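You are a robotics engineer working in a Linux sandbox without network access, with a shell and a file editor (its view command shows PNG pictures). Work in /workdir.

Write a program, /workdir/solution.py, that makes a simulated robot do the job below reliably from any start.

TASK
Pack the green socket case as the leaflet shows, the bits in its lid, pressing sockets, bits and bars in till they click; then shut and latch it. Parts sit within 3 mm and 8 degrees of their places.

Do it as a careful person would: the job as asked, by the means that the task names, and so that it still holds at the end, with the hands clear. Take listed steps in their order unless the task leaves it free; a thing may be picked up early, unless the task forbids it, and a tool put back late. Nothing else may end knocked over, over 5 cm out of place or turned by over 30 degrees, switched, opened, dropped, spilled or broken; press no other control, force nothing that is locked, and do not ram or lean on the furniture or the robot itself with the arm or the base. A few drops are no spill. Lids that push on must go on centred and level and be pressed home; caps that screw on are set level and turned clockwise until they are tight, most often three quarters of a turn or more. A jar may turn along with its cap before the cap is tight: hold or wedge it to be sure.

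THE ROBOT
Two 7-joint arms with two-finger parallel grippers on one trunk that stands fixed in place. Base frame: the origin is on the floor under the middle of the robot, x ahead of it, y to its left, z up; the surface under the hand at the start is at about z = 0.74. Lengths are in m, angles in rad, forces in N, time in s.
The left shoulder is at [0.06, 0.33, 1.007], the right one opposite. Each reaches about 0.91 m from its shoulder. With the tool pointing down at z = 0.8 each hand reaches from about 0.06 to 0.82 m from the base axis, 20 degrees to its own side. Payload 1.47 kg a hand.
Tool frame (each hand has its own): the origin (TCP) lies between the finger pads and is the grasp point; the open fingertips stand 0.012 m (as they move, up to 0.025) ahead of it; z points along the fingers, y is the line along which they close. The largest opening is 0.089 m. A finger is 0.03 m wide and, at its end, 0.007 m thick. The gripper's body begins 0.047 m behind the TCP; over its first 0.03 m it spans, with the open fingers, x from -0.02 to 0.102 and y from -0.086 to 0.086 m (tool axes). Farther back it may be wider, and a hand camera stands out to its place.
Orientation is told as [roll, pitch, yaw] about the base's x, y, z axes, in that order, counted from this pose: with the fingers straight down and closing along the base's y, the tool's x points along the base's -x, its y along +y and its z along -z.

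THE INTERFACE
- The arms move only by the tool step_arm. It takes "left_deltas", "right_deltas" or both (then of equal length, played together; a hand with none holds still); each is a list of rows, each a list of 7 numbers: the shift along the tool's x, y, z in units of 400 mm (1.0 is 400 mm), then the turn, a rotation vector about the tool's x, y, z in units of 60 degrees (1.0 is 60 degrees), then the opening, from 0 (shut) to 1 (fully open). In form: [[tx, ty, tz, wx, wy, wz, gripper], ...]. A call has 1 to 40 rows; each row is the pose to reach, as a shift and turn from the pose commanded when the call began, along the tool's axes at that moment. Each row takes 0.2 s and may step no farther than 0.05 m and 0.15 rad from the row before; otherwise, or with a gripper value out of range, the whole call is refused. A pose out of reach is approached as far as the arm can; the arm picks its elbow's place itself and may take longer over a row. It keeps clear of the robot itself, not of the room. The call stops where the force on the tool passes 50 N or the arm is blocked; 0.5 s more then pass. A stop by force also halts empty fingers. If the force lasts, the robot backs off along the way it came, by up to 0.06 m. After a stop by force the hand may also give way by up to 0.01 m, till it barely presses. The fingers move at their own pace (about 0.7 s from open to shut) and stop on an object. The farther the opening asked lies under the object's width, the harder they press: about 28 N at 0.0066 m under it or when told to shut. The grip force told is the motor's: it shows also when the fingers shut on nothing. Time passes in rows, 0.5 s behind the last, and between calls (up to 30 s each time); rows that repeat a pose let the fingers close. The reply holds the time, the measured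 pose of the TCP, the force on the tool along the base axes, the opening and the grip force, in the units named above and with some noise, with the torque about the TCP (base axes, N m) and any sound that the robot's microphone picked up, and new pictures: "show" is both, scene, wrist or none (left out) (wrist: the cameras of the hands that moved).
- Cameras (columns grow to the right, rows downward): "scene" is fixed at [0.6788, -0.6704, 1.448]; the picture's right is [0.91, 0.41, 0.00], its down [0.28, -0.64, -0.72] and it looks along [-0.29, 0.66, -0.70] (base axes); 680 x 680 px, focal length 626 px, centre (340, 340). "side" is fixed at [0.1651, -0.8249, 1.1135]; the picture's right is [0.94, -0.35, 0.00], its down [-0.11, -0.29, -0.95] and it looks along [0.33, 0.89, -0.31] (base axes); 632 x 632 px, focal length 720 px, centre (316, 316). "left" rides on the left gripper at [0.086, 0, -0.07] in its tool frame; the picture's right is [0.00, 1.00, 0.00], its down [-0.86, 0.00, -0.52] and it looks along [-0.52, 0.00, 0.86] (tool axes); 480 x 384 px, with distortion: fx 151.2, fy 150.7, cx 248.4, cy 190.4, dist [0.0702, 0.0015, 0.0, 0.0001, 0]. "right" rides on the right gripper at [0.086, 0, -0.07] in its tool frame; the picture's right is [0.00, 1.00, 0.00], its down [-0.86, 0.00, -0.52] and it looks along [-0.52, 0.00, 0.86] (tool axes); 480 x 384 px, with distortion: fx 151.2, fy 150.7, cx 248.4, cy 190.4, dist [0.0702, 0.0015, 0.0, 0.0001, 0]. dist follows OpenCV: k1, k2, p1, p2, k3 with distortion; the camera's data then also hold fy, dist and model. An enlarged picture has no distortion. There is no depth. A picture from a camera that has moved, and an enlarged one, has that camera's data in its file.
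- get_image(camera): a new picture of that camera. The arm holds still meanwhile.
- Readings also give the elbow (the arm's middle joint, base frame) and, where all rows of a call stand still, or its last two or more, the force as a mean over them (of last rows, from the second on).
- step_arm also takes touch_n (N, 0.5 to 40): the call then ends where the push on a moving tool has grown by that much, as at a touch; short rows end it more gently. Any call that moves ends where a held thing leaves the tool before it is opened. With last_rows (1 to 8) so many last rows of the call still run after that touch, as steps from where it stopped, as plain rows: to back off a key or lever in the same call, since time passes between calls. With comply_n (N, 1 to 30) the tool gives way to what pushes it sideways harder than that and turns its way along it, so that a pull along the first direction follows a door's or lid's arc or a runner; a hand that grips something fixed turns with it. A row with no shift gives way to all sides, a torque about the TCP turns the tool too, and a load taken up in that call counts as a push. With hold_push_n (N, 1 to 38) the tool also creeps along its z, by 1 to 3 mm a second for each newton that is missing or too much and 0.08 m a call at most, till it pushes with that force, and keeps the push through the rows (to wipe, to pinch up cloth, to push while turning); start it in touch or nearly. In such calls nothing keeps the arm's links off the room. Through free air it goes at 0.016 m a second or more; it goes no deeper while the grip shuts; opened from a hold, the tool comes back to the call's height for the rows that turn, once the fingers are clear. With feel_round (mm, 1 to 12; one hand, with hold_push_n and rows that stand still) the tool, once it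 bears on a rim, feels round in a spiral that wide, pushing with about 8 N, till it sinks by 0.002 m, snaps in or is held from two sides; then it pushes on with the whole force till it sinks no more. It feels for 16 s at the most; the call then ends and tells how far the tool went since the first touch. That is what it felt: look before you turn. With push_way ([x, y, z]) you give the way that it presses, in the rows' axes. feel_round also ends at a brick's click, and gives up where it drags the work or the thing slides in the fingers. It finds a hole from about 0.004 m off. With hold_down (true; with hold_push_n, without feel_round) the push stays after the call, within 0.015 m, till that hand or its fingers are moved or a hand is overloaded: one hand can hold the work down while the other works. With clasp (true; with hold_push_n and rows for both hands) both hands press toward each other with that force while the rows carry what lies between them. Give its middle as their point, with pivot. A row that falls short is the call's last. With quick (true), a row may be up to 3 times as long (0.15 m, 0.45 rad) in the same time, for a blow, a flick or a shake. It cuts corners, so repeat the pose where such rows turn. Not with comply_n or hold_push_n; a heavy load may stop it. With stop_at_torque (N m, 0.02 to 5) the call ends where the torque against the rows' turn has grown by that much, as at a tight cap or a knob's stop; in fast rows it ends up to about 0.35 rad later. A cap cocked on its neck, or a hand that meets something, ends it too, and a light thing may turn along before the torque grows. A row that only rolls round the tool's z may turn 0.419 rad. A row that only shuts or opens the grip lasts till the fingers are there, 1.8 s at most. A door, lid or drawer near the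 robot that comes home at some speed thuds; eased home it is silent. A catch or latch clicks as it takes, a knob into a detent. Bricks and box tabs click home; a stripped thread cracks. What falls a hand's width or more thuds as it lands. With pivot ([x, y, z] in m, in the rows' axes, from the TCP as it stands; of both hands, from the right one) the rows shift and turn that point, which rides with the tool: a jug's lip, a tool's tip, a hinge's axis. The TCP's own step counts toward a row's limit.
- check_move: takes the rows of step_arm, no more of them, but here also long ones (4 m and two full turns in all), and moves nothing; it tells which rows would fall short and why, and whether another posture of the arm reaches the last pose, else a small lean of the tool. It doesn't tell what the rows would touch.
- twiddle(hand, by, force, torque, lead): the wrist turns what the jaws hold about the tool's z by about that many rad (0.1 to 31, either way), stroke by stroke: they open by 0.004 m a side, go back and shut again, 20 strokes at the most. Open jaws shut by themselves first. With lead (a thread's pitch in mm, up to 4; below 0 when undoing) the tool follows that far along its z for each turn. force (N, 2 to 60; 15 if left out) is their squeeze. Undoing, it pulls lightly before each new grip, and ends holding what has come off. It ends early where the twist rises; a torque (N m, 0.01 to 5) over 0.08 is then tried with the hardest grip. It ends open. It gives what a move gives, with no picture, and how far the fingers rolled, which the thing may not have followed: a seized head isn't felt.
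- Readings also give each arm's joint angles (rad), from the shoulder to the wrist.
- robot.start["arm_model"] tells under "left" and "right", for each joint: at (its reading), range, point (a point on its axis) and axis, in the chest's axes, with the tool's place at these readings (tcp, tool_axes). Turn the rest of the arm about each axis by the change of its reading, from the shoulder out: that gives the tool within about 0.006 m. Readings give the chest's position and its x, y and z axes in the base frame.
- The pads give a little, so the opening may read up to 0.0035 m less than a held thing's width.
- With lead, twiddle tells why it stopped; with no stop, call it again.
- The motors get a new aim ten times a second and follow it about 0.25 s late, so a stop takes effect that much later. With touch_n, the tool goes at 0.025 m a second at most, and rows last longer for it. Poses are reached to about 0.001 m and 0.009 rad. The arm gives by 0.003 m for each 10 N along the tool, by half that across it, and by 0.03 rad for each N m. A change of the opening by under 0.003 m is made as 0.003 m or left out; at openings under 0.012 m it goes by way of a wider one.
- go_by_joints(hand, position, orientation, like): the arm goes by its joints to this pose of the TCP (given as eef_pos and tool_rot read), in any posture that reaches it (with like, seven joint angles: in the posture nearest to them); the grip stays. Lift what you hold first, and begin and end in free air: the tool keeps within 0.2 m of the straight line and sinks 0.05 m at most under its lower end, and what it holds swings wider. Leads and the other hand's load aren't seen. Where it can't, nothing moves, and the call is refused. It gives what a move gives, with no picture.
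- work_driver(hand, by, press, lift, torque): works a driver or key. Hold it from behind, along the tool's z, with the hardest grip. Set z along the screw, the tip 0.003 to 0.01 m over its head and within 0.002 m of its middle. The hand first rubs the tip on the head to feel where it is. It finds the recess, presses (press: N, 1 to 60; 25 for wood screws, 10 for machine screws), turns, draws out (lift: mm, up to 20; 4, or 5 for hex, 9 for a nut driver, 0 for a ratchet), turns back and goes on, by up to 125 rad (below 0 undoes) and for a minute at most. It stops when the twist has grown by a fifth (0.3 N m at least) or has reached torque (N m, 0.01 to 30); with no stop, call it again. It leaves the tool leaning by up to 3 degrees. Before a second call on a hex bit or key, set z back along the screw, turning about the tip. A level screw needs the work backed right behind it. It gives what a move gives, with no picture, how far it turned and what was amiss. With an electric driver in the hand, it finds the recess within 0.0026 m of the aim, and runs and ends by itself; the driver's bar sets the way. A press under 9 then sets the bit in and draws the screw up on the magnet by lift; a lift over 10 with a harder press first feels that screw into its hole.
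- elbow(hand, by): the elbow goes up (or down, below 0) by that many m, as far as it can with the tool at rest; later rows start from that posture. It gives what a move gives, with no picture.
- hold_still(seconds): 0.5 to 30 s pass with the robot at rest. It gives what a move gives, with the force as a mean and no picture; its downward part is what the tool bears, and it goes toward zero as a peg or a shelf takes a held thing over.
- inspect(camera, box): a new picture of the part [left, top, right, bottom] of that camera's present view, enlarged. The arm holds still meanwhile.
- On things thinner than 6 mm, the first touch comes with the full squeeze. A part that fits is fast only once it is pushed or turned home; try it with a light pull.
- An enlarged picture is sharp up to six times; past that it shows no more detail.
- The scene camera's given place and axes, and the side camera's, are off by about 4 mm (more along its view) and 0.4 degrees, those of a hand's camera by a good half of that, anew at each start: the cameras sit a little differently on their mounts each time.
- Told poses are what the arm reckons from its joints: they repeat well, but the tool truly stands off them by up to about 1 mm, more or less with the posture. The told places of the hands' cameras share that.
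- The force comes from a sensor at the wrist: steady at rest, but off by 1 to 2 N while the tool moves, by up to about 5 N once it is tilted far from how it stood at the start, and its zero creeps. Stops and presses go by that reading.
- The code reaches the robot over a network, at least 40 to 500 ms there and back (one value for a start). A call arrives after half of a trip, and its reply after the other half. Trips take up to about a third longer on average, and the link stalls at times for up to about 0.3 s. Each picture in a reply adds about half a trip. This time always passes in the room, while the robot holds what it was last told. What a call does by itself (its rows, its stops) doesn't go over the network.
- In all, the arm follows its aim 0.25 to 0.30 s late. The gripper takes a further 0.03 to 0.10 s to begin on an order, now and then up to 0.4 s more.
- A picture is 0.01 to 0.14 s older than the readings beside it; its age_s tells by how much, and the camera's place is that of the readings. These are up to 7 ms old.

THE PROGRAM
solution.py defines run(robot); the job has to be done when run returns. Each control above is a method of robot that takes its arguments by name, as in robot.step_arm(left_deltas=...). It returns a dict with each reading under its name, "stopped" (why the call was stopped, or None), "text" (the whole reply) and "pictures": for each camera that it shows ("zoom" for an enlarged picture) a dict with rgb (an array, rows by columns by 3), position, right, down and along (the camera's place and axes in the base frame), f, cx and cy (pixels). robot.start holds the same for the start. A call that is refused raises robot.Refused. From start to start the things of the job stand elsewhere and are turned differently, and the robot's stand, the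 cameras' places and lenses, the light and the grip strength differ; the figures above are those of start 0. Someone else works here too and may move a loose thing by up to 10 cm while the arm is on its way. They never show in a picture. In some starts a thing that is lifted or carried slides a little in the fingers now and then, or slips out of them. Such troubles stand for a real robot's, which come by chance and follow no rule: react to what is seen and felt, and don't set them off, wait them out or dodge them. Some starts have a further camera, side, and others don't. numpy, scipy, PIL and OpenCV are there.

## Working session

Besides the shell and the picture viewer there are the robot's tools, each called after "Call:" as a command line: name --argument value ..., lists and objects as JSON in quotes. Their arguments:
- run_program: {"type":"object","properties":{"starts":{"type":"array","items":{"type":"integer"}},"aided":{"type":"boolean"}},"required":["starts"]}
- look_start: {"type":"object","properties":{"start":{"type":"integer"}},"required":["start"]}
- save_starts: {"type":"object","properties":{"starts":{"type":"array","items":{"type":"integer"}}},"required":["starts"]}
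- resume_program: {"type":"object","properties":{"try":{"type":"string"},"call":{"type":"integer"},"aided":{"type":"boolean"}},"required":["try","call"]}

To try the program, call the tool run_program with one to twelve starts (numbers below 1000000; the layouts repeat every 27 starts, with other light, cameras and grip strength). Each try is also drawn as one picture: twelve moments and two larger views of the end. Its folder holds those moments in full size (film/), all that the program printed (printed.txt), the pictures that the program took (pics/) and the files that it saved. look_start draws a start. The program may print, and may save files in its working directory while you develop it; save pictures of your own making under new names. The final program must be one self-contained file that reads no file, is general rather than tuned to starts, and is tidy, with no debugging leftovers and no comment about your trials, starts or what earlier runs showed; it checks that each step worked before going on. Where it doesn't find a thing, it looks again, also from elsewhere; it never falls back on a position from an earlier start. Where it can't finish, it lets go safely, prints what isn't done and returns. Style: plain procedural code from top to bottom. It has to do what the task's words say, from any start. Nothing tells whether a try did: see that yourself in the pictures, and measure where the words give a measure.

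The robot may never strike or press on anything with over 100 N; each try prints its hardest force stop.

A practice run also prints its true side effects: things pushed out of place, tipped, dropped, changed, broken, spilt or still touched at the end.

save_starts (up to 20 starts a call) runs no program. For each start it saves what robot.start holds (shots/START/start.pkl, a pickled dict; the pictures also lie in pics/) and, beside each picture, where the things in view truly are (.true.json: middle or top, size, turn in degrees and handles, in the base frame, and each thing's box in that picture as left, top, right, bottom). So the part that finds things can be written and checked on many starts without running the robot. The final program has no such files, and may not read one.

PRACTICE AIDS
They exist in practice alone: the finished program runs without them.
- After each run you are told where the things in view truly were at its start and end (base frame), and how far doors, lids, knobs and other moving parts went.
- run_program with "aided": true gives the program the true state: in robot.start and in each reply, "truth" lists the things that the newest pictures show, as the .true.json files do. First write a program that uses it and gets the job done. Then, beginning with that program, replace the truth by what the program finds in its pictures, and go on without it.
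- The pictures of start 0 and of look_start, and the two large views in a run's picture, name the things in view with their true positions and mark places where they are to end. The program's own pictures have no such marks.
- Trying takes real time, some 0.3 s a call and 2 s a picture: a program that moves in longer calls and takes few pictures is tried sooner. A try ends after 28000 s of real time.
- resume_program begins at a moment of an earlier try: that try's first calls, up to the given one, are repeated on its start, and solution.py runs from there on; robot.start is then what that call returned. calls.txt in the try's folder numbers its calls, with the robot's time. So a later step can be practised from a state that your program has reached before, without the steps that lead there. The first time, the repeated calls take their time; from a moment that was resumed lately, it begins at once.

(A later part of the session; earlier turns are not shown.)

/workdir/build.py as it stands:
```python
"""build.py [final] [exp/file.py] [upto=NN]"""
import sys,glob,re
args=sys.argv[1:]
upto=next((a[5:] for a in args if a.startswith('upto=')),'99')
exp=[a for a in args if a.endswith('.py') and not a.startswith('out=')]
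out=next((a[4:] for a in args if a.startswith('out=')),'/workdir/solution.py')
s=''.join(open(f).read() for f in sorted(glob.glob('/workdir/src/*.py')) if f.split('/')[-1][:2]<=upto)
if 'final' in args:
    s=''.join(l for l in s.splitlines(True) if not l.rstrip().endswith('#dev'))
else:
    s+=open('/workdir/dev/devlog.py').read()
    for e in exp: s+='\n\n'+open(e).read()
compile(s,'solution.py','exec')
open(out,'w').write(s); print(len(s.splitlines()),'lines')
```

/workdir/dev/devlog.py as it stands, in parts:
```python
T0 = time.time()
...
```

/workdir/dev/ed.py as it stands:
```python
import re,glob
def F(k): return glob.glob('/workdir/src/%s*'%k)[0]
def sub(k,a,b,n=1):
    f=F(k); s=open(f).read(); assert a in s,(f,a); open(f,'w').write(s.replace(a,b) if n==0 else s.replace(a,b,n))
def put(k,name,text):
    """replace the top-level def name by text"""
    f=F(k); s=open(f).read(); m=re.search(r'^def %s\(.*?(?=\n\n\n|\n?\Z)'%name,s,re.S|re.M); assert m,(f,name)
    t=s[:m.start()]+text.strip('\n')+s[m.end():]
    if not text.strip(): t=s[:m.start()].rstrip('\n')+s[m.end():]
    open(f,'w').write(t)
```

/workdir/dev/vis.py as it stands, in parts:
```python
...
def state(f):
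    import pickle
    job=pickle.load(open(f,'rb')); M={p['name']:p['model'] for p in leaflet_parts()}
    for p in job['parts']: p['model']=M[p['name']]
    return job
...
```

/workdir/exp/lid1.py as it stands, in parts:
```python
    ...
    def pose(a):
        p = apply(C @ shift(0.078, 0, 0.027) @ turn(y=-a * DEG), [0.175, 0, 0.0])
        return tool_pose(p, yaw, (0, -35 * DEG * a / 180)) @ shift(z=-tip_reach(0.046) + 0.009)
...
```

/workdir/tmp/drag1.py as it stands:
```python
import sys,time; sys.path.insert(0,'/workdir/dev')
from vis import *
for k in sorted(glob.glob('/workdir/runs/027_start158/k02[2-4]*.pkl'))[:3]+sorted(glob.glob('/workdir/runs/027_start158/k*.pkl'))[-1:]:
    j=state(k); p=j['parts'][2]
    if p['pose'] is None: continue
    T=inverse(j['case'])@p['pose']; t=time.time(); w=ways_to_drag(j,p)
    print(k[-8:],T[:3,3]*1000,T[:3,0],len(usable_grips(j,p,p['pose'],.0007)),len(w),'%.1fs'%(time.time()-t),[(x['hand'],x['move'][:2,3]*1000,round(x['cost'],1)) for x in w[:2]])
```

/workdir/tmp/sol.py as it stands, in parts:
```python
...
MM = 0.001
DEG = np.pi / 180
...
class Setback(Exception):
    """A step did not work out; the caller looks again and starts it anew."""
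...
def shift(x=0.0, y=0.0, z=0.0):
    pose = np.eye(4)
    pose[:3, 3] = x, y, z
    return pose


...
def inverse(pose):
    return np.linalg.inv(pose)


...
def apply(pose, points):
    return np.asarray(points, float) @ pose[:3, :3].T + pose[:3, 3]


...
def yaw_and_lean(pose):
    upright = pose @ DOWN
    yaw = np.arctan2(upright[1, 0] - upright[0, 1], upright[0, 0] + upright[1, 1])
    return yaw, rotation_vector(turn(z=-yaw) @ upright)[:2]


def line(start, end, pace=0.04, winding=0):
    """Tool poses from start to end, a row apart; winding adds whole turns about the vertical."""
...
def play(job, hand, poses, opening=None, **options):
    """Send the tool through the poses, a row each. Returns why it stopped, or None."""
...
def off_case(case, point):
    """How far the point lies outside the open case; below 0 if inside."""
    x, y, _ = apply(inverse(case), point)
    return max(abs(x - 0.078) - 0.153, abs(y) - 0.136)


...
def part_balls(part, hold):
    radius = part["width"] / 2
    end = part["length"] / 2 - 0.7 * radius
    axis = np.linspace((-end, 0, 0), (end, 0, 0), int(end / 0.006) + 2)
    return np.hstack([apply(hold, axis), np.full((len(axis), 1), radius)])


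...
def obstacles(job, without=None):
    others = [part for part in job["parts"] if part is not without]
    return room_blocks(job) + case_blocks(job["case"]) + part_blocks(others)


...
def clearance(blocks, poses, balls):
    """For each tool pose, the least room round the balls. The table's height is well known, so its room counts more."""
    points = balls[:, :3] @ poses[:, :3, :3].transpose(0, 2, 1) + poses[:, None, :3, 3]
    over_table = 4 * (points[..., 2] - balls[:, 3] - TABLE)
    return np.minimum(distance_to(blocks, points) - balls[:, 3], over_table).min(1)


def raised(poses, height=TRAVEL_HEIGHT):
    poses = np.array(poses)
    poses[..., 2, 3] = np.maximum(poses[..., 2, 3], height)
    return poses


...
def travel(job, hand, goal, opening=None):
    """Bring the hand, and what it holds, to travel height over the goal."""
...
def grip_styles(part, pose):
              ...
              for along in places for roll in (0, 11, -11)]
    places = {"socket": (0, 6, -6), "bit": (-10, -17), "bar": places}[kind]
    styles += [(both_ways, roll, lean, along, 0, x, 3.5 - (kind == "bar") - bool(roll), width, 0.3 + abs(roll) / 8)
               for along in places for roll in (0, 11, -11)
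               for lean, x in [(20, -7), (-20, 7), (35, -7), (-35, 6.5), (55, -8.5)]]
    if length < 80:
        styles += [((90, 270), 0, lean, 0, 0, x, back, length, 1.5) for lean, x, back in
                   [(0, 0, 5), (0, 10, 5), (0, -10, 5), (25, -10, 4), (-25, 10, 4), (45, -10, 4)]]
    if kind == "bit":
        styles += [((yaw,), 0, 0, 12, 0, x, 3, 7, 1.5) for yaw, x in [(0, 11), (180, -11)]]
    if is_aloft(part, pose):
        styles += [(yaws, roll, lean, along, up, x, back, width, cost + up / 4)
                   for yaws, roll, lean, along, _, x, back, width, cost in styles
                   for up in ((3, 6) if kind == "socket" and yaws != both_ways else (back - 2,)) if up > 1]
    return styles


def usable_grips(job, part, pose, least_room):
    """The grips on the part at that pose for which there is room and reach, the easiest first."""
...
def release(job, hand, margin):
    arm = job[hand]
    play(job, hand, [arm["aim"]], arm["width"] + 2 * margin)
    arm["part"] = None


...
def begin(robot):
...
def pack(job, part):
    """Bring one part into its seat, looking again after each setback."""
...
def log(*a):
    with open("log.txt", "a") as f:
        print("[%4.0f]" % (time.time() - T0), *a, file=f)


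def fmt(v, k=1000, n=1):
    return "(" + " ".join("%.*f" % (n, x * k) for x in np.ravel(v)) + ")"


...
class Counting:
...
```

```bash
cd /workdir && cat > tmp/drag2.py <<'E'
import sys,time; sys.path.insert(0,'/workdir/dev')
from vis import *
j=state('/workdir/runs/027_start158/k0237.pkl'); p=j['parts'][2]
for far in range(0,49,4):
    T=shift(*-far*MM*j['case'][:3,1])@p['pose']
    g=usable_grips(j,p,T,-.005); g.sort(key=lambda x:-x['room'])
    print(far,[(round(x['room']*1000,1),round(x['cost'],1),round(x['width']*1000),np.round(yaw_and_lean(x['tool'])[1]/DEG)) for x in g[:2]], clearance(obstacles(j,p),shift(z=.002)[None],part_balls(p,T))*1000)
E
timeout 200 python3 tmp/drag2.py
```

```text
0 [(np.float64(-4.9), np.float64(12.0), 30, array([-1., 45.])), (np.float64(-4.9), np.float64(12.0), 30, array([-1., 45.]))] [-1.13]
4 [(np.float64(-2.9), np.float64(9.7), 30, array([-1., 45.])), (np.float64(-2.9), np.float64(9.7), 30, array([-1., 45.]))] [-1.13]
8 [(np.float64(-2.8), np.float64(9.5), 30, array([-1., 45.])), (np.float64(-2.8), np.float64(9.5), 30, array([-1., 45.]))] [-1.13]
12 [(np.float64(0.1), np.float64(6.6), 30, array([-1., -0.])), (np.float64(0.1), np.float64(6.6), 30, array([1., 0.]))] [-1.13]
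16 [(np.float64(0.7), np.float64(6.0), 30, array([-1., -0.])), (np.float64(0.7), np.float64(6.0), 30, array([1., 0.]))] [-1.13]
20 [(np.float64(0.7), np.float64(6.0), 30, array([-1., -0.])), (np.float64(0.7), np.float64(6.0), 30, array([1., 0.]))] [-1.13]
24 [(np.float64(0.7), np.float64(6.0), 30, array([-1., -0.])), (np.float64(0.7), np.float64(6.0), 30, array([1., 0.]))] [-1.13]
28 [(np.float64(0.7), np.float64(6.0), 30, array([-1., -0.])), (np.float64(0.7), np.float64(6.0), 30, array([1., 0.]))] [-1.13]
32 [(np.float64(0.7), np.float64(6.0), 30, array([-1., -0.])), (np.float64(0.7), np.float64(6.0), 30, array([1., 0.]))] [-1.13]
36 [(np.float64(0.7), np.float64(6.0), 30, array([-1., -0.])), (np.float64(0.7), np.float64(6.0), 30, array([1., 0.]))] [-1.13]
40 [(np.float64(0.7), np.float64(6.0), 30, array([-1., -0.])), (np.float64(0.7), np.float64(6.0), 30, array([1., 0.]))] [-1.13]
44 [(np.float64(0.7), np.float64(6.0), 30, array([-1., -0.])), (np.float64(0.7), np.float64(6.0), 30, array([1., 0.]))] [-1.13]
48 [(np.float64(0.7), np.float64(6.0), 30, array([-1., -0.])), (np.float64(0.7), np.float64(6.0), 30, array([1., 0.]))] [-1.13]
```

```bash
cd /workdir && cat > tmp/e7.py <<'E'
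import sys; sys.path.insert(0,'/workdir/dev')
from ed import *
sub('60','''    if kind == "bit":
        styles += [((yaw,)''','''    if kind == "socket":
        styles += [((90, 270), 0, 0, 0, 0, x, 5, length, 2) for x in (15, -15)]
    if kind == "bit":
        styles += [((yaw,)''')
E
python3 tmp/e7.py; timeout 200 python3 tmp/drag1.py; cat > exp/drop1.py <<'E'


real_seat_part = seat_part
DROP = np.random.default_rng(int(time.time() * 1000) % 100000)


def seat_part(job, hand, goal):
    arm = job[hand]
    part = arm["part"]
    if part.get("dropped"):
        return real_seat_part(job, hand, goal)
    part["dropped"] = True
    start, spot = arm["aim"], goal
    if DROP.random() < 0.6:
        ways = [pose for pose in line(start, raised(goal), 0.005) if off_case(job["case"], pose[:3, 3]) < -0.01]
        spot = ways[DROP.integers(len(ways))]
    travel(job, hand, spot)
    log("DROP", part["name"], fmt(apply(inverse(job["case"]), arm["pose"][:3, 3])))
    release(job, hand, 0.003)
    play(job, hand, [arm["aim"]] * 5)
    job["dropped"] = part["name"]
    raise Setback("dropped")


def print(*a):
    pass


def run(robot):
    job = begin(Counting(robot))
    for part in job["parts"]:
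        pack(job, part)
        log("RESULT", part["name"], part["seated"])
E
python3 build.py exp/drop1.py
```

```text
0230.pkl [58.98 50.5  10.96] [1.   0.06 0.07] 0 0 0.3s []
0237.pkl [60.1  53.44 14.85] [ 0.09 -1.   -0.01] 0 72 2.9s [('left', array([  1.06, -19.97]), np.float64(7.2)), ('left', array([  1.06, -19.97]), np.float64(7.2))]
0239.pkl [60.1  53.44 14.85] [ 0.09 -1.   -0.01] 0 72 3.0s [('left', array([  1.06, -19.97]), np.float64(7.2)), ('left', array([  1.06, -19.97]), np.float64(7.2))]
1089.pkl [60.26 53.65 14.36] [ 0.09 -1.   -0.02] 0 0 0.9s []
2311 lines
```

Call:
run_program --starts '[189,190,193,195,200,202]' --aided true

```text
start 189: the program crashed; ended at 4 s after 1 calls; force stops 0; side effects: none; picture: runs/028_start189/film.png
truly, at the start (base frame, m): green socket case middle [0.447, 0.04, 0.753], turned -88.0 degrees; large ratchet middle [0.607, -0.206, 0.753], turned -93.0 degrees; ten millimetre socket middle [0.329, 0.154, 0.748], turned 67.0 degrees; eleven millimetre socket middle [0.393, 0.301, 0.749], turned -73.0 degrees; twelve millimetre socket middle [0.674, 0.356, 0.749], turned 118.0 degrees; thirteen millimetre socket middle [0.468, 0.422, 0.75], turned 18.0 degrees; fourteen millimetre socket middle [0.717, 0.12, 0.75], turned -100.0 degrees; fifteen millimetre socket middle [0.544, 0.35, 0.751], turned -51.0 degrees; seventeen millimetre socket middle [0.443, 0.289, 0.752], turned -118.0 degrees; nineteen millimetre socket middle [0.36, 0.247, 0.755], turned 79.0 degrees; red bit socket middle [0.437, -0.341, 0.749], turned 49.0 degrees; orange bit socket middle [0.481, -0.194, 0.749], turned -36.0 degrees; yellow bit socket middle [0.348, -0.167, 0.749], turned 112.0 degrees; green bit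 socket middle [0.532, -0.361, 0.749], turned 130.0 degrees; blue bit socket middle [0.458, -0.256, 0.749], turned 56.0 degrees; purple bit socket middle [0.375, -0.347, 0.749], turned -4.0 degrees
truly, at the end (base frame, m): green socket case middle [0.447, 0.04, 0.753], turned -88.0 degrees; large ratchet middle [0.607, -0.206, 0.753], turned -93.0 degrees; ten millimetre socket middle [0.329, 0.154, 0.748], turned 67.0 degrees; eleven millimetre socket middle [0.393, 0.301, 0.749], turned -73.0 degrees; twelve millimetre socket middle [0.674, 0.356, 0.749], turned 118.0 degrees; thirteen millimetre socket middle [0.468, 0.422, 0.75], turned 18.0 degrees; fourteen millimetre socket middle [0.717, 0.12, 0.75], turned -100.0 degrees; fifteen millimetre socket middle [0.544, 0.35, 0.751], turned -51.0 degrees; seventeen millimetre socket middle [0.443, 0.289, 0.752], turned -118.0 degrees; nineteen millimetre socket middle [0.36, 0.247, 0.755], turned 79.0 degrees; red bit socket middle [0.437, -0.341, 0.749], turned 49.0 degrees; orange bit socket middle [0.481, -0.194, 0.749], turned -36.0 degrees; yellow bit socket middle [0.348, -0.167, 0.749], turned 112.0 degrees; green bit socket middle [0.532, -0.361, 0.749], turned 130.0 degrees; blue bit socket middle [0.458, -0.256, 0.749], turned 56.0 degrees; purple bit socket middle [0.375, -0.347, 0.749], turned -4.0 degrees
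Traceback (most recent call last):
  File "solution.py", line 2310, in run
    pack(job, part)
    ~~~~^^^^^^^^^^^
  File "solution.py", line 2143, in pack
    survey(job)
    ~~~~~~^^^^^
  File "solution.py", line 1213, in survey
    views = look_round(job)
  File "solution.py", line 1190, in look_round
    park(job, other(hand))
    ~~~~^^^^^^^^^^^^^^^^^^
  File "solution.py", line 1143, in park
    fly(job, hand, goal)
    ~~~^^^^^^^^^^^^^^^^^
  File "solution.py", line 1152, in fly
    swing(job, hand, goal)
    ~~~~~^^^^^^^^^^^^^^^^^
  File "solution.py", line 1083, in swing
    log_move(job, hand, reply, 0, {})  #dev
    ~~~~~~~~^^^^^^^^^^^^^^^^^^^^^^^^^
  File "solution.py", line 2238, in log_move
    log("   #%d t%.0f %s n%d" % (getattr(job["robot"], "calls", 0), reply["time_s"], hand[0], n), fmt(arm["pose"][:3, 3]), fmt([yaw, *lean], 1 / DEG, 0), "err", fmt(arm["pose"][:3, 3] - arm["aim"][:3, 3]),
    ~~~^^^^^^^^^^^^^^^^^^^^^^^^^^^^^^^^^^^^^^^^^^^^^^^^^^^^^^^^^^^^^^^^^^^^^^^^^^^^^^^^^^^^^^^^^^^^^^^^^^^^^^^^^^^^^^^^^^^^^^^^^^^^^^^^^^^^^^^^^^^^^^^^^^^^^^^^^^^^^^^^^^^^^^^^^^^^^^^^^^^^^^^^^^^^^^^^^^^^^^
  File "solution.py", line 2227, in log
    print("[%4.0f]" % (time.time() - T0), *a, file=f)
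    ~~~~~^^^^^^^^^^^^^^^^^^^^^^^^^^^^^^^^^^^^^^^^^^^^
TypeError: print() got an unexpected keyword argument 'file'

start 190: the program crashed; ended at 2 s after 1 calls; force stops 0; side effects: none; picture: runs/028_start190/film.png
truly, at the start (base frame, m): green socket case middle [0.488, 0.05, 0.753], turned -90.0 degrees; large ratchet middle [0.66, -0.282, 0.753], turned -94.0 degrees; ten millimetre socket middle [0.507, 0.253, 0.748], turned 87.0 degrees; eleven millimetre socket middle [0.529, 0.409, 0.749], turned -31.0 degrees; twelve millimetre socket middle [0.801, 0.352, 0.749], turned 35.0 degrees; thirteen millimetre socket middle [0.39, 0.402, 0.75], turned -84.0 degrees; fourteen millimetre socket middle [0.768, 0.298, 0.75], turned 145.0 degrees; fifteen millimetre socket middle [0.491, 0.303, 0.751], turned -75.0 degrees; seventeen millimetre socket middle [0.42, 0.246, 0.752], turned -122.0 degrees; nineteen millimetre socket middle [0.576, 0.347, 0.755], turned -37.0 degrees; red bit socket middle [0.594, -0.146, 0.749], turned -50.0 degrees; orange bit socket middle [0.411, -0.214, 0.749], turned -62.0 degrees; yellow bit socket middle [0.397, -0.128, 0.749], turned -99.0 degrees; green bit socket middle [0.55, -0.338, 0.749], turned -63.0 degrees; blue bit socket middle [0.48, -0.212, 0.749], turned -105.0 degrees; purple bit socket middle [0.385, 0.012, 0.749], turned -172.0 degrees
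truly, at the end (base frame, m): green socket case middle [0.488, 0.05, 0.753], turned -90.0 degrees; large ratchet middle [0.66, -0.282, 0.753], turned -94.0 degrees; ten millimetre socket middle [0.507, 0.253, 0.748], turned 87.0 degrees; eleven millimetre socket middle [0.529, 0.409, 0.749], turned -31.0 degrees; twelve millimetre socket middle [0.801, 0.352, 0.749], turned 35.0 degrees; thirteen millimetre socket middle [0.39, 0.402, 0.75], turned -84.0 degrees; fourteen millimetre socket middle [0.768, 0.298, 0.75], turned 145.0 degrees; fifteen millimetre socket middle [0.491, 0.303, 0.751], turned -75.0 degrees; seventeen millimetre socket middle [0.42, 0.246, 0.752], turned -122.0 degrees; nineteen millimetre socket middle [0.576, 0.347, 0.755], turned -37.0 degrees; red bit socket middle [0.594, -0.146, 0.749], turned -50.0 degrees; orange bit socket middle [0.411, -0.214, 0.749], turned -62.0 degrees; yellow bit socket middle [0.397, -0.128, 0.749], turned -99.0 degrees; green bit socket middle [0.55, -0.338, 0.749], turned -63.0 degrees; blue bit socket middle [0.48, -0.212, 0.749], turned -105.0 degrees; purple bit socket middle [0.385, 0.012, 0.749], turned -172.0 degrees
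Traceback (most recent call last):
  File "solution.py", line 2310, in run
    pack(job, part)
    ~~~~^^^^^^^^^^^
  File "solution.py", line 2143, in pack
    survey(job)
    ~~~~~~^^^^^
  File "solution.py", line 1213, in survey
    views = look_round(job)
  File "solution.py", line 1190, in look_round
    park(job, other(hand))
    ~~~~^^^^^^^^^^^^^^^^^^
  File "solution.py", line 1143, in park
    fly(job, hand, goal)
    ~~~^^^^^^^^^^^^^^^^^
  File "solution.py", line 1152, in fly
    swing(job, hand, goal)
    ~~~~~^^^^^^^^^^^^^^^^^
  File "solution.py", line 1083, in swing
    log_move(job, hand, reply, 0, {})  #dev
    ~~~~~~~~^^^^^^^^^^^^^^^^^^^^^^^^^
  File "solution.py", line 2238, in log_move
    log("   #%d t%.0f %s n%d" % (getattr(job["robot"], "calls", 0), reply["time_s"], hand[0], n), fmt(arm["pose"][:3, 3]), fmt([yaw, *lean], 1 / DEG, 0), "err", fmt(arm["pose"][:3, 3] - arm["aim"][:3, 3]),
    ~~~^^^^^^^^^^^^^^^^^^^^^^^^^^^^^^^^^^^^^^^^^^^^^^^^^^^^^^^^^^^^^^^^^^^^^^^^^^^^^^^^^^^^^^^^^^^^^^^^^^^^^^^^^^^^^^^^^^^^^^^^^^^^^^^^^^^^^^^^^^^^^^^^^^^^^^^^^^^^^^^^^^^^^^^^^^^^^^^^^^^^^^^^^^^^^^^^^^^^^^
  File "solution.py", line 2227, in log
    print("[%4.0f]" % (time.time() - T0), *a, file=f)
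    ~~~~~^^^^^^^^^^^^^^^^^^^^^^^^^^^^^^^^^^^^^^^^^^^^
TypeError: print() got an unexpected keyword argument 'file'

start 193: the program crashed; ended at 3 s after 1 calls; force stops 0; side effects: none; picture: runs/028_start193/film.png
truly, at the start (base frame, m): green socket case middle [0.491, -0.016, 0.753], turned -88.0 degrees; large ratchet middle [0.664, -0.298, 0.753], turned -91.0 degrees; ten millimetre socket middle [0.593, 0.252, 0.748], turned -69.0 degrees; eleven millimetre socket middle [0.66, 0.241, 0.749], turned -57.0 degrees; twelve millimetre socket middle [0.628, 0.34, 0.749], turned -86.0 degrees; thirteen millimetre socket middle [0.383, 0.093, 0.75], turned 89.0 degrees; fourteen millimetre socket middle [0.431, 0.166, 0.75], turned -12.0 degrees; fifteen millimetre socket middle [0.671, 0.174, 0.751], turned 154.0 degrees; seventeen millimetre socket middle [0.555, 0.183, 0.752], turned 132.0 degrees; nineteen millimetre socket middle [0.684, 0.34, 0.755], turned -123.0 degrees; red bit socket middle [0.457, -0.292, 0.749], turned 35.0 degrees; orange bit socket middle [0.618, -0.165, 0.749], turned 89.0 degrees; yellow bit socket middle [0.455, -0.203, 0.749], turned 160.0 degrees; green bit socket middle [0.505, -0.375, 0.749], turned 132.0 degrees; blue bit socket middle [0.417, -0.38, 0.749], turned 155.0 degrees; purple bit socket middle [0.531, -0.259, 0.749], turned 81.0 degrees
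truly, at the end (base frame, m): green socket case middle [0.491, -0.016, 0.753], turned -88.0 degrees; large ratchet middle [0.664, -0.298, 0.753], turned -91.0 degrees; ten millimetre socket middle [0.593, 0.252, 0.748], turned -69.0 degrees; eleven millimetre socket middle [0.66, 0.241, 0.749], turned -57.0 degrees; twelve millimetre socket middle [0.628, 0.34, 0.749], turned -86.0 degrees; thirteen millimetre socket middle [0.383, 0.093, 0.75], turned 89.0 degrees; fourteen millimetre socket middle [0.431, 0.166, 0.75], turned -12.0 degrees; fifteen millimetre socket middle [0.671, 0.174, 0.751], turned 154.0 degrees; seventeen millimetre socket middle [0.555, 0.183, 0.752], turned 132.0 degrees; nineteen millimetre socket middle [0.684, 0.34, 0.755], turned -123.0 degrees; red bit socket middle [0.457, -0.292, 0.749], turned 35.0 degrees; orange bit socket middle [0.618, -0.165, 0.749], turned 89.0 degrees; yellow bit socket middle [0.455, -0.203, 0.749], turned 160.0 degrees; green bit socket middle [0.505, -0.375, 0.749], turned 132.0 degrees; blue bit socket middle [0.417, -0.38, 0.749], turned 155.0 degrees; purple bit socket middle [0.531, -0.259, 0.749], turned 81.0 degrees
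Traceback (most recent call last):
  File "solution.py", line 2310, in run
    pack(job, part)
    ~~~~^^^^^^^^^^^
  File "solution.py", line 2143, in pack
    survey(job)
    ~~~~~~^^^^^
  File "solution.py", line 1213, in survey
    views = look_round(job)
  File "solution.py", line 1190, in look_round
    park(job, other(hand))
    ~~~~^^^^^^^^^^^^^^^^^^
  File "solution.py", line 1143, in park
    fly(job, hand, goal)
    ~~~^^^^^^^^^^^^^^^^^
  File "solution.py", line 1152, in fly
    swing(job, hand, goal)
    ~~~~~^^^^^^^^^^^^^^^^^
  File "solution.py", line 1083, in swing
    log_move(job, hand, reply, 0, {})  #dev
    ~~~~~~~~^^^^^^^^^^^^^^^^^^^^^^^^^
  File "solution.py", line 2238, in log_move
    log("   #%d t%.0f %s n%d" % (getattr(job["robot"], "calls", 0), reply["time_s"], hand[0], n), fmt(arm["pose"][:3, 3]), fmt([yaw, *lean], 1 / DEG, 0), "err", fmt(arm["pose"][:3, 3] - arm["aim"][:3, 3]),
    ~~~^^^^^^^^^^^^^^^^^^^^^^^^^^^^^^^^^^^^^^^^^^^^^^^^^^^^^^^^^^^^^^^^^^^^^^^^^^^^^^^^^^^^^^^^^^^^^^^^^^^^^^^^^^^^^^^^^^^^^^^^^^^^^^^^^^^^^^^^^^^^^^^^^^^^^^^^^^^^^^^^^^^^^^^^^^^^^^^^^^^^^^^^^^^^^^^^^^^^^^
  File "solution.py", line 2227, in log
    print("[%4.0f]" % (time.time() - T0), *a, file=f)
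    ~~~~~^^^^^^^^^^^^^^^^^^^^^^^^^^^^^^^^^^^^^^^^^^^^
TypeError: print() got an unexpected keyword argument 'file'

start 195: the program crashed; ended at 6 s after 1 calls; force stops 0; side effects: none; picture: runs/028_start195/film.png
truly, at the start (base frame, m): green socket case middle [0.525, -0.096, 0.753], turned -97.0 degrees; large ratchet middle [0.685, -0.485, 0.753], turned -87.0 degrees; ten millimetre socket middle [0.397, -0.112, 0.748], turned -103.0 degrees; eleven millimetre socket middle [0.386, -0.168, 0.749], turned 175.0 degrees; twelve millimetre socket middle [0.497, 0.188, 0.749], turned 93.0 degrees; thirteen millimetre socket middle [0.392, 0.088, 0.75], turned -143.0 degrees; fourteen millimetre socket middle [0.706, 0.088, 0.75], turned -173.0 degrees; fifteen millimetre socket middle [0.467, 0.119, 0.751], turned -87.0 degrees; seventeen millimetre socket middle [0.621, 0.166, 0.752], turned 177.0 degrees; nineteen millimetre socket middle [0.626, 0.116, 0.755], turned -103.0 degrees; red bit socket middle [0.391, -0.027, 0.749], turned -175.0 degrees; orange bit socket middle [0.568, -0.402, 0.749], turned 169.0 degrees; yellow bit socket middle [0.511, -0.287, 0.749], turned 59.0 degrees; green bit socket middle [0.474, -0.429, 0.749], turned 121.0 degrees; blue bit socket middle [0.374, -0.222, 0.749], turned 147.0 degrees; purple bit socket middle [0.652, -0.305, 0.749], turned 30.0 degrees
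truly, at the end (base frame, m): green socket case middle [0.525, -0.096, 0.753], turned -97.0 degrees; large ratchet middle [0.685, -0.485, 0.753], turned -87.0 degrees; ten millimetre socket middle [0.397, -0.112, 0.748], turned -103.0 degrees; eleven millimetre socket middle [0.386, -0.168, 0.749], turned 175.0 degrees; twelve millimetre socket middle [0.497, 0.188, 0.749], turned 93.0 degrees; thirteen millimetre socket middle [0.392, 0.088, 0.75], turned -143.0 degrees; fourteen millimetre socket middle [0.706, 0.088, 0.75], turned -173.0 degrees; fifteen millimetre socket middle [0.467, 0.119, 0.751], turned -87.0 degrees; seventeen millimetre socket middle [0.621, 0.166, 0.752], turned 177.0 degrees; nineteen millimetre socket middle [0.626, 0.116, 0.755], turned -103.0 degrees; red bit socket middle [0.391, -0.027, 0.749], turned -175.0 degrees; orange bit socket middle [0.568, -0.402, 0.749], turned 169.0 degrees; yellow bit socket middle [0.511, -0.287, 0.749], turned 59.0 degrees; green bit socket middle [0.474, -0.429, 0.749], turned 121.0 degrees; blue bit socket middle [0.374, -0.222, 0.749], turned 147.0 degrees; purple bit socket middle [0.652, -0.305, 0.749], turned 30.0 degrees
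Traceback (most recent call last):
  File "solution.py", line 2310, in run
    pack(job, part)
    ~~~~^^^^^^^^^^^
  File "solution.py", line 2143, in pack
    survey(job)
    ~~~~~~^^^^^
  File "solution.py", line 1213, in survey
    views = look_round(job)
  File "solution.py", line 1190, in look_round
    park(job, other(hand))
    ~~~~^^^^^^^^^^^^^^^^^^
  File "solution.py", line 1143, in park
    fly(job, hand, goal)
    ~~~^^^^^^^^^^^^^^^^^
  File "solution.py", line 1152, in fly
    swing(job, hand, goal)
    ~~~~~^^^^^^^^^^^^^^^^^
  File "solution.py", line 1083, in swing
    log_move(job, hand, reply, 0, {})  #dev
    ~~~~~~~~^^^^^^^^^^^^^^^^^^^^^^^^^
  File "solution.py", line 2238, in log_move
    log("   #%d t%.0f %s n%d" % (getattr(job["robot"], "calls", 0), reply["time_s"], hand[0], n), fmt(arm["pose"][:3, 3]), fmt([yaw, *lean], 1 / DEG, 0), "err", fmt(arm["pose"][:3, 3] - arm["aim"][:3, 3]),
    ~~~^^^^^^^^^^^^^^^^^^^^^^^^^^^^^^^^^^^^^^^^^^^^^^^^^^^^^^^^^^^^^^^^^^^^^^^^^^^^^^^^^^^^^^^^^^^^^^^^^^^^^^^^^^^^^^^^^^^^^^^^^^^^^^^^^^^^^^^^^^^^^^^^^^^^^^^^^^^^^^^^^^^^^^^^^^^^^^^^^^^^^^^^^^^^^^^^^^^^^^
  File "solution.py", line 2227, in log
    print("[%4.0f]" % (time.time() - T0), *a, file=f)
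    ~~~~~^^^^^^^^^^^^^^^^^^^^^^^^^^^^^^^^^^^^^^^^^^^^
TypeError: print() got an unexpected keyword argument 'file'

start 200: the program crashed; ended at 4 s after 1 calls; force stops 0; side effects: none; picture: runs/028_start200/film.png
truly, at the start (base frame, m): green socket case middle [0.496, -0.053, 0.753], turned -92.0 degrees; large ratchet middle [0.671, -0.342, 0.753], turned 90.0 degrees; ten millimetre socket middle [0.813, 0.092, 0.748], turned -111.0 degrees; eleven millimetre socket middle [0.613, 0.13, 0.749], turned -157.0 degrees; twelve millimetre socket middle [0.797, -0.019, 0.749], turned 102.0 degrees; thirteen millimetre socket middle [0.458, 0.157, 0.75], turned 115.0 degrees; fourteen millimetre socket middle [0.659, 0.116, 0.75], turned 86.0 degrees; fifteen millimetre socket middle [0.485, 0.329, 0.751], turned 142.0 degrees; seventeen millimetre socket middle [0.387, 0.31, 0.752], turned 119.0 degrees; nineteen millimetre socket middle [0.422, 0.231, 0.755], turned -99.0 degrees; red bit socket middle [0.381, -0.105, 0.749], turned -21.0 degrees; orange bit socket middle [0.52, -0.299, 0.749], turned -57.0 degrees; yellow bit socket middle [0.41, -0.239, 0.749], turned 103.0 degrees; green bit socket middle [0.603, -0.246, 0.749], turned 31.0 degrees; blue bit socket middle [0.413, -0.304, 0.749], turned 141.0 degrees; purple bit socket middle [0.542, -0.234, 0.749], turned -1.0 degrees
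truly, at the end (base frame, m): green socket case middle [0.496, -0.053, 0.753], turned -92.0 degrees; large ratchet middle [0.671, -0.342, 0.753], turned 90.0 degrees; ten millimetre socket middle [0.813, 0.092, 0.748], turned -111.0 degrees; eleven millimetre socket middle [0.613, 0.13, 0.749], turned -157.0 degrees; twelve millimetre socket middle [0.797, -0.019, 0.749], turned 102.0 degrees; thirteen millimetre socket middle [0.458, 0.157, 0.75], turned 115.0 degrees; fourteen millimetre socket middle [0.659, 0.116, 0.75], turned 86.0 degrees; fifteen millimetre socket middle [0.485, 0.329, 0.751], turned 142.0 degrees; seventeen millimetre socket middle [0.387, 0.31, 0.752], turned 119.0 degrees; nineteen millimetre socket middle [0.422, 0.231, 0.755], turned -99.0 degrees; red bit socket middle [0.381, -0.105, 0.749], turned -21.0 degrees; orange bit socket middle [0.52, -0.299, 0.749], turned -57.0 degrees; yellow bit socket middle [0.41, -0.239, 0.749], turned 103.0 degrees; green bit socket middle [0.603, -0.246, 0.749], turned 31.0 degrees; blue bit socket middle [0.413, -0.304, 0.749], turned 141.0 degrees; purple bit socket middle [0.542, -0.234, 0.749], turned -1.0 degrees
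Traceback (most recent call last):
  File "solution.py", line 2310, in run
    pack(job, part)
    ~~~~^^^^^^^^^^^
  File "solution.py", line 2143, in pack
    survey(job)
    ~~~~~~^^^^^
  File "solution.py", line 1213, in survey
    views = look_round(job)
  File "solution.py", line 1190, in look_round
    park(job, other(hand))
    ~~~~^^^^^^^^^^^^^^^^^^
  File "solution.py", line 1143, in park
    fly(job, hand, goal)
    ~~~^^^^^^^^^^^^^^^^^
  File "solution.py", line 1152, in fly
    swing(job, hand, goal)
    ~~~~~^^^^^^^^^^^^^^^^^
  File "solution.py", line 1083, in swing
    log_move(job, hand, reply, 0, {})  #dev
    ~~~~~~~~^^^^^^^^^^^^^^^^^^^^^^^^^
  File "solution.py", line 2238, in log_move
    log("   #%d t%.0f %s n%d" % (getattr(job["robot"], "calls", 0), reply["time_s"], hand[0], n), fmt(arm["pose"][:3, 3]), fmt([yaw, *lean], 1 / DEG, 0), "err", fmt(arm["pose"][:3, 3] - arm["aim"][:3, 3]),
    ~~~^^^^^^^^^^^^^^^^^^^^^^^^^^^^^^^^^^^^^^^^^^^^^^^^^^^^^^^^^^^^^^^^^^^^^^^^^^^^^^^^^^^^^^^^^^^^^^^^^^^^^^^^^^^^^^^^^^^^^^^^^^^^^^^^^^^^^^^^^^^^^^^^^^^^^^^^^^^^^^^^^^^^^^^^^^^^^^^^^^^^^^^^^^^^^^^^^^^^^^
  File "solution.py", line 2227, in log
    print("[%4.0f]" % (time.time() - T0), *a, file=f)
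    ~~~~~^^^^^^^^^^^^^^^^^^^^^^^^^^^^^^^^^^^^^^^^^^^^
TypeError: print() got an unexpected keyword argument 'file'

start 202: the program crashed; ended at 3 s after 1 calls; force stops 0; side effects: none; picture: runs/028_start202/film.png
truly, at the start (base frame, m): green socket case middle [0.464, -0.053, 0.753], turned -101.0 degrees; large ratchet middle [0.621, -0.325, 0.753], turned -97.0 degrees; ten millimetre socket middle [0.724, 0.172, 0.748], turned 142.0 degrees; eleven millimetre socket middle [0.589, 0.234, 0.749], turned 120.0 degrees; twelve millimetre socket middle [0.639, 0.206, 0.749], turned 158.0 degrees; thirteen millimetre socket middle [0.589, 0.285, 0.75], turned 80.0 degrees; fourteen millimetre socket middle [0.327, -0.123, 0.75], turned 36.0 degrees; fifteen millimetre socket middle [0.533, 0.144, 0.751], turned -79.0 degrees; seventeen millimetre socket middle [0.335, 0.043, 0.752], turned -80.0 degrees; nineteen millimetre socket middle [0.521, 0.275, 0.755], turned 21.0 degrees; red bit socket middle [0.746, -0.15, 0.749], turned 134.0 degrees; orange bit socket middle [0.386, -0.47, 0.749], turned 79.0 degrees; yellow bit socket middle [0.543, -0.427, 0.749], turned -58.0 degrees; green bit socket middle [0.44, -0.312, 0.749], turned 174.0 degrees; blue bit socket middle [0.38, -0.373, 0.749], turned -41.0 degrees; purple bit socket middle [0.505, -0.336, 0.749], turned 84.0 degrees
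truly, at the end (base frame, m): green socket case middle [0.464, -0.053, 0.753], turned -101.0 degrees; large ratchet middle [0.621, -0.325, 0.753], turned -97.0 degrees; ten millimetre socket middle [0.724, 0.172, 0.748], turned 142.0 degrees; eleven millimetre socket middle [0.589, 0.234, 0.749], turned 120.0 degrees; twelve millimetre socket middle [0.639, 0.206, 0.749], turned 158.0 degrees; thirteen millimetre socket middle [0.589, 0.285, 0.75], turned 80.0 degrees; fourteen millimetre socket middle [0.327, -0.123, 0.75], turned 36.0 degrees; fifteen millimetre socket middle [0.533, 0.144, 0.751], turned -79.0 degrees; seventeen millimetre socket middle [0.335, 0.043, 0.752], turned -80.0 degrees; nineteen millimetre socket middle [0.521, 0.275, 0.755], turned 21.0 degrees; red bit socket middle [0.746, -0.15, 0.749], turned 134.0 degrees; orange bit socket middle [0.386, -0.47, 0.749], turned 79.0 degrees; yellow bit socket middle [0.543, -0.427, 0.749], turned -58.0 degrees; green bit socket middle [0.44, -0.312, 0.749], turned 174.0 degrees; blue bit socket middle [0.38, -0.373, 0.749], turned -41.0 degrees; purple bit socket middle [0.505, -0.336, 0.749], turned 84.0 degrees
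Traceback (most recent call last):
  File "solution.py", line 2310, in run
    pack(job, part)
    ~~~~^^^^^^^^^^^
  File "solution.py", line 2143, in pack
    survey(job)
    ~~~~~~^^^^^
  File "solution.py", line 1213, in survey
    views = look_round(job)
  File "solution.py", line 1190, in look_round
    park(job, other(hand))
    ~~~~^^^^^^^^^^^^^^^^^^
  File "solution.py", line 1143, in park
    fly(job, hand, goal)
    ~~~^^^^^^^^^^^^^^^^^
  File "solution.py", line 1152, in fly
    swing(job, hand, goal)
    ~~~~~^^^^^^^^^^^^^^^^^
  File "solution.py", line 1083, in swing
    log_move(job, hand, reply, 0, {})  #dev
    ~~~~~~~~^^^^^^^^^^^^^^^^^^^^^^^^^
  File "solution.py", line 2238, in log_move
    log("   #%d t%.0f %s n%d" % (getattr(job["robot"], "calls", 0), reply["time_s"], hand[0], n), fmt(arm["pose"][:3, 3]), fmt([yaw, *lean], 1 / DEG, 0), "err", fmt(arm["pose"][:3, 3] - arm["aim"][:3, 3]),
    ~~~^^^^^^^^^^^^^^^^^^^^^^^^^^^^^^^^^^^^^^^^^^^^^^^^^^^^^^^^^^^^^^^^^^^^^^^^^^^^^^^^^^^^^^^^^^^^^^^^^^^^^^^^^^^^^^^^^^^^^^^^^^^^^^^^^^^^^^^^^^^^^^^^^^^^^^^^^^^^^^^^^^^^^^^^^^^^^^^^^^^^^^^^^^^^^^^^^^^^^^
  File "solution.py", line 2227, in log
    print("[%4.0f]" % (time.time() - T0), *a, file=f)
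    ~~~~~^^^^^^^^^^^^^^^^^^^^^^^^^^^^^^^^^^^^^^^^^^^^
TypeError: print() got an unexpected keyword argument 'file'
```

```bash
cd /workdir && python3 - <<'E'
s=open('dev/devlog.py').read()
s=s.replace('print("[%4.0f]" % (time.time() - T0), *a, file=f)','f.write(" ".join(["[%4.0f]" % (time.time() - T0), *map(str, a)]) + "\\n")')
open('dev/devlog.py','w').write(s)
E
cat > dev/check.py <<'E'
"""undefined/unused names, call arity, long lines"""
import ast,sys,builtins,symtable,inspect,runpy,os,re
f=sys.argv[1] if len(sys.argv)>1 else '/workdir/solution.py'; src=open(f).read(); os.chdir('/workdir/tmp'); G=runpy.run_path(f)
def walk(t):
    for s in t.get_symbols():
        if s.is_global() and s.is_referenced() and s.get_name() not in G and not hasattr(builtins,s.get_name()): print('undefined',s.get_name(),'in',t.get_name())
    for c in t.get_children(): walk(c)
walk(symtable.symtable(src,f,'exec')); T=ast.parse(src)
for fn in [n for n in T.body if isinstance(n,ast.FunctionDef)]:
    st={n.id for n in ast.walk(fn) if isinstance(n,ast.Name) and isinstance(n.ctx,ast.Store)}|{a.arg for n in ast.walk(fn) if isinstance(n,ast.arguments) for a in n.args}|{n.name for n in ast.walk(fn) if isinstance(n,ast.FunctionDef) and n is not fn}
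    ld={n.id for n in ast.walk(fn) if isinstance(n,ast.Name) and isinstance(n.ctx,ast.Load)}
    if 'all' in sys.argv:
        for x in st-ld-{'_'}: print('unused local',x,'in',fn.name)
        for x in st&set(G): print('shadows',x,'in',fn.name)
    for n in ast.walk(fn):
        if isinstance(n,ast.Call) and isinstance(n.func,ast.Name) and inspect.isfunction(G.get(n.func.id)):
            if n.func.id in st: print('calls shadowed',n.func.id,'in',fn.name); continue
            if any(isinstance(a,ast.Starred) for a in n.args) or any(k.arg is None for k in n.keywords): continue
            try: inspect.signature(G[n.func.id]).bind(*n.args,**{k.arg:0 for k in n.keywords})
            except TypeError as e: print('arity',n.func.id,n.lineno,e)
if 'log' in G: G['log']('smoke',1)
if 'all' in sys.argv:
    for k in G:
        if not k.startswith('__') and k!='run' and len(re.findall(r'\b%s\b'%k,src))<2: print('unused',k)
    print('long',[i+1 for i,l in enumerate(src.split('\n')) if len(l)>120])
print('checked')
E
python3 build.py exp/drop1.py && timeout 60 python3 dev/check.py
```

```text
2311 lines
checked
```

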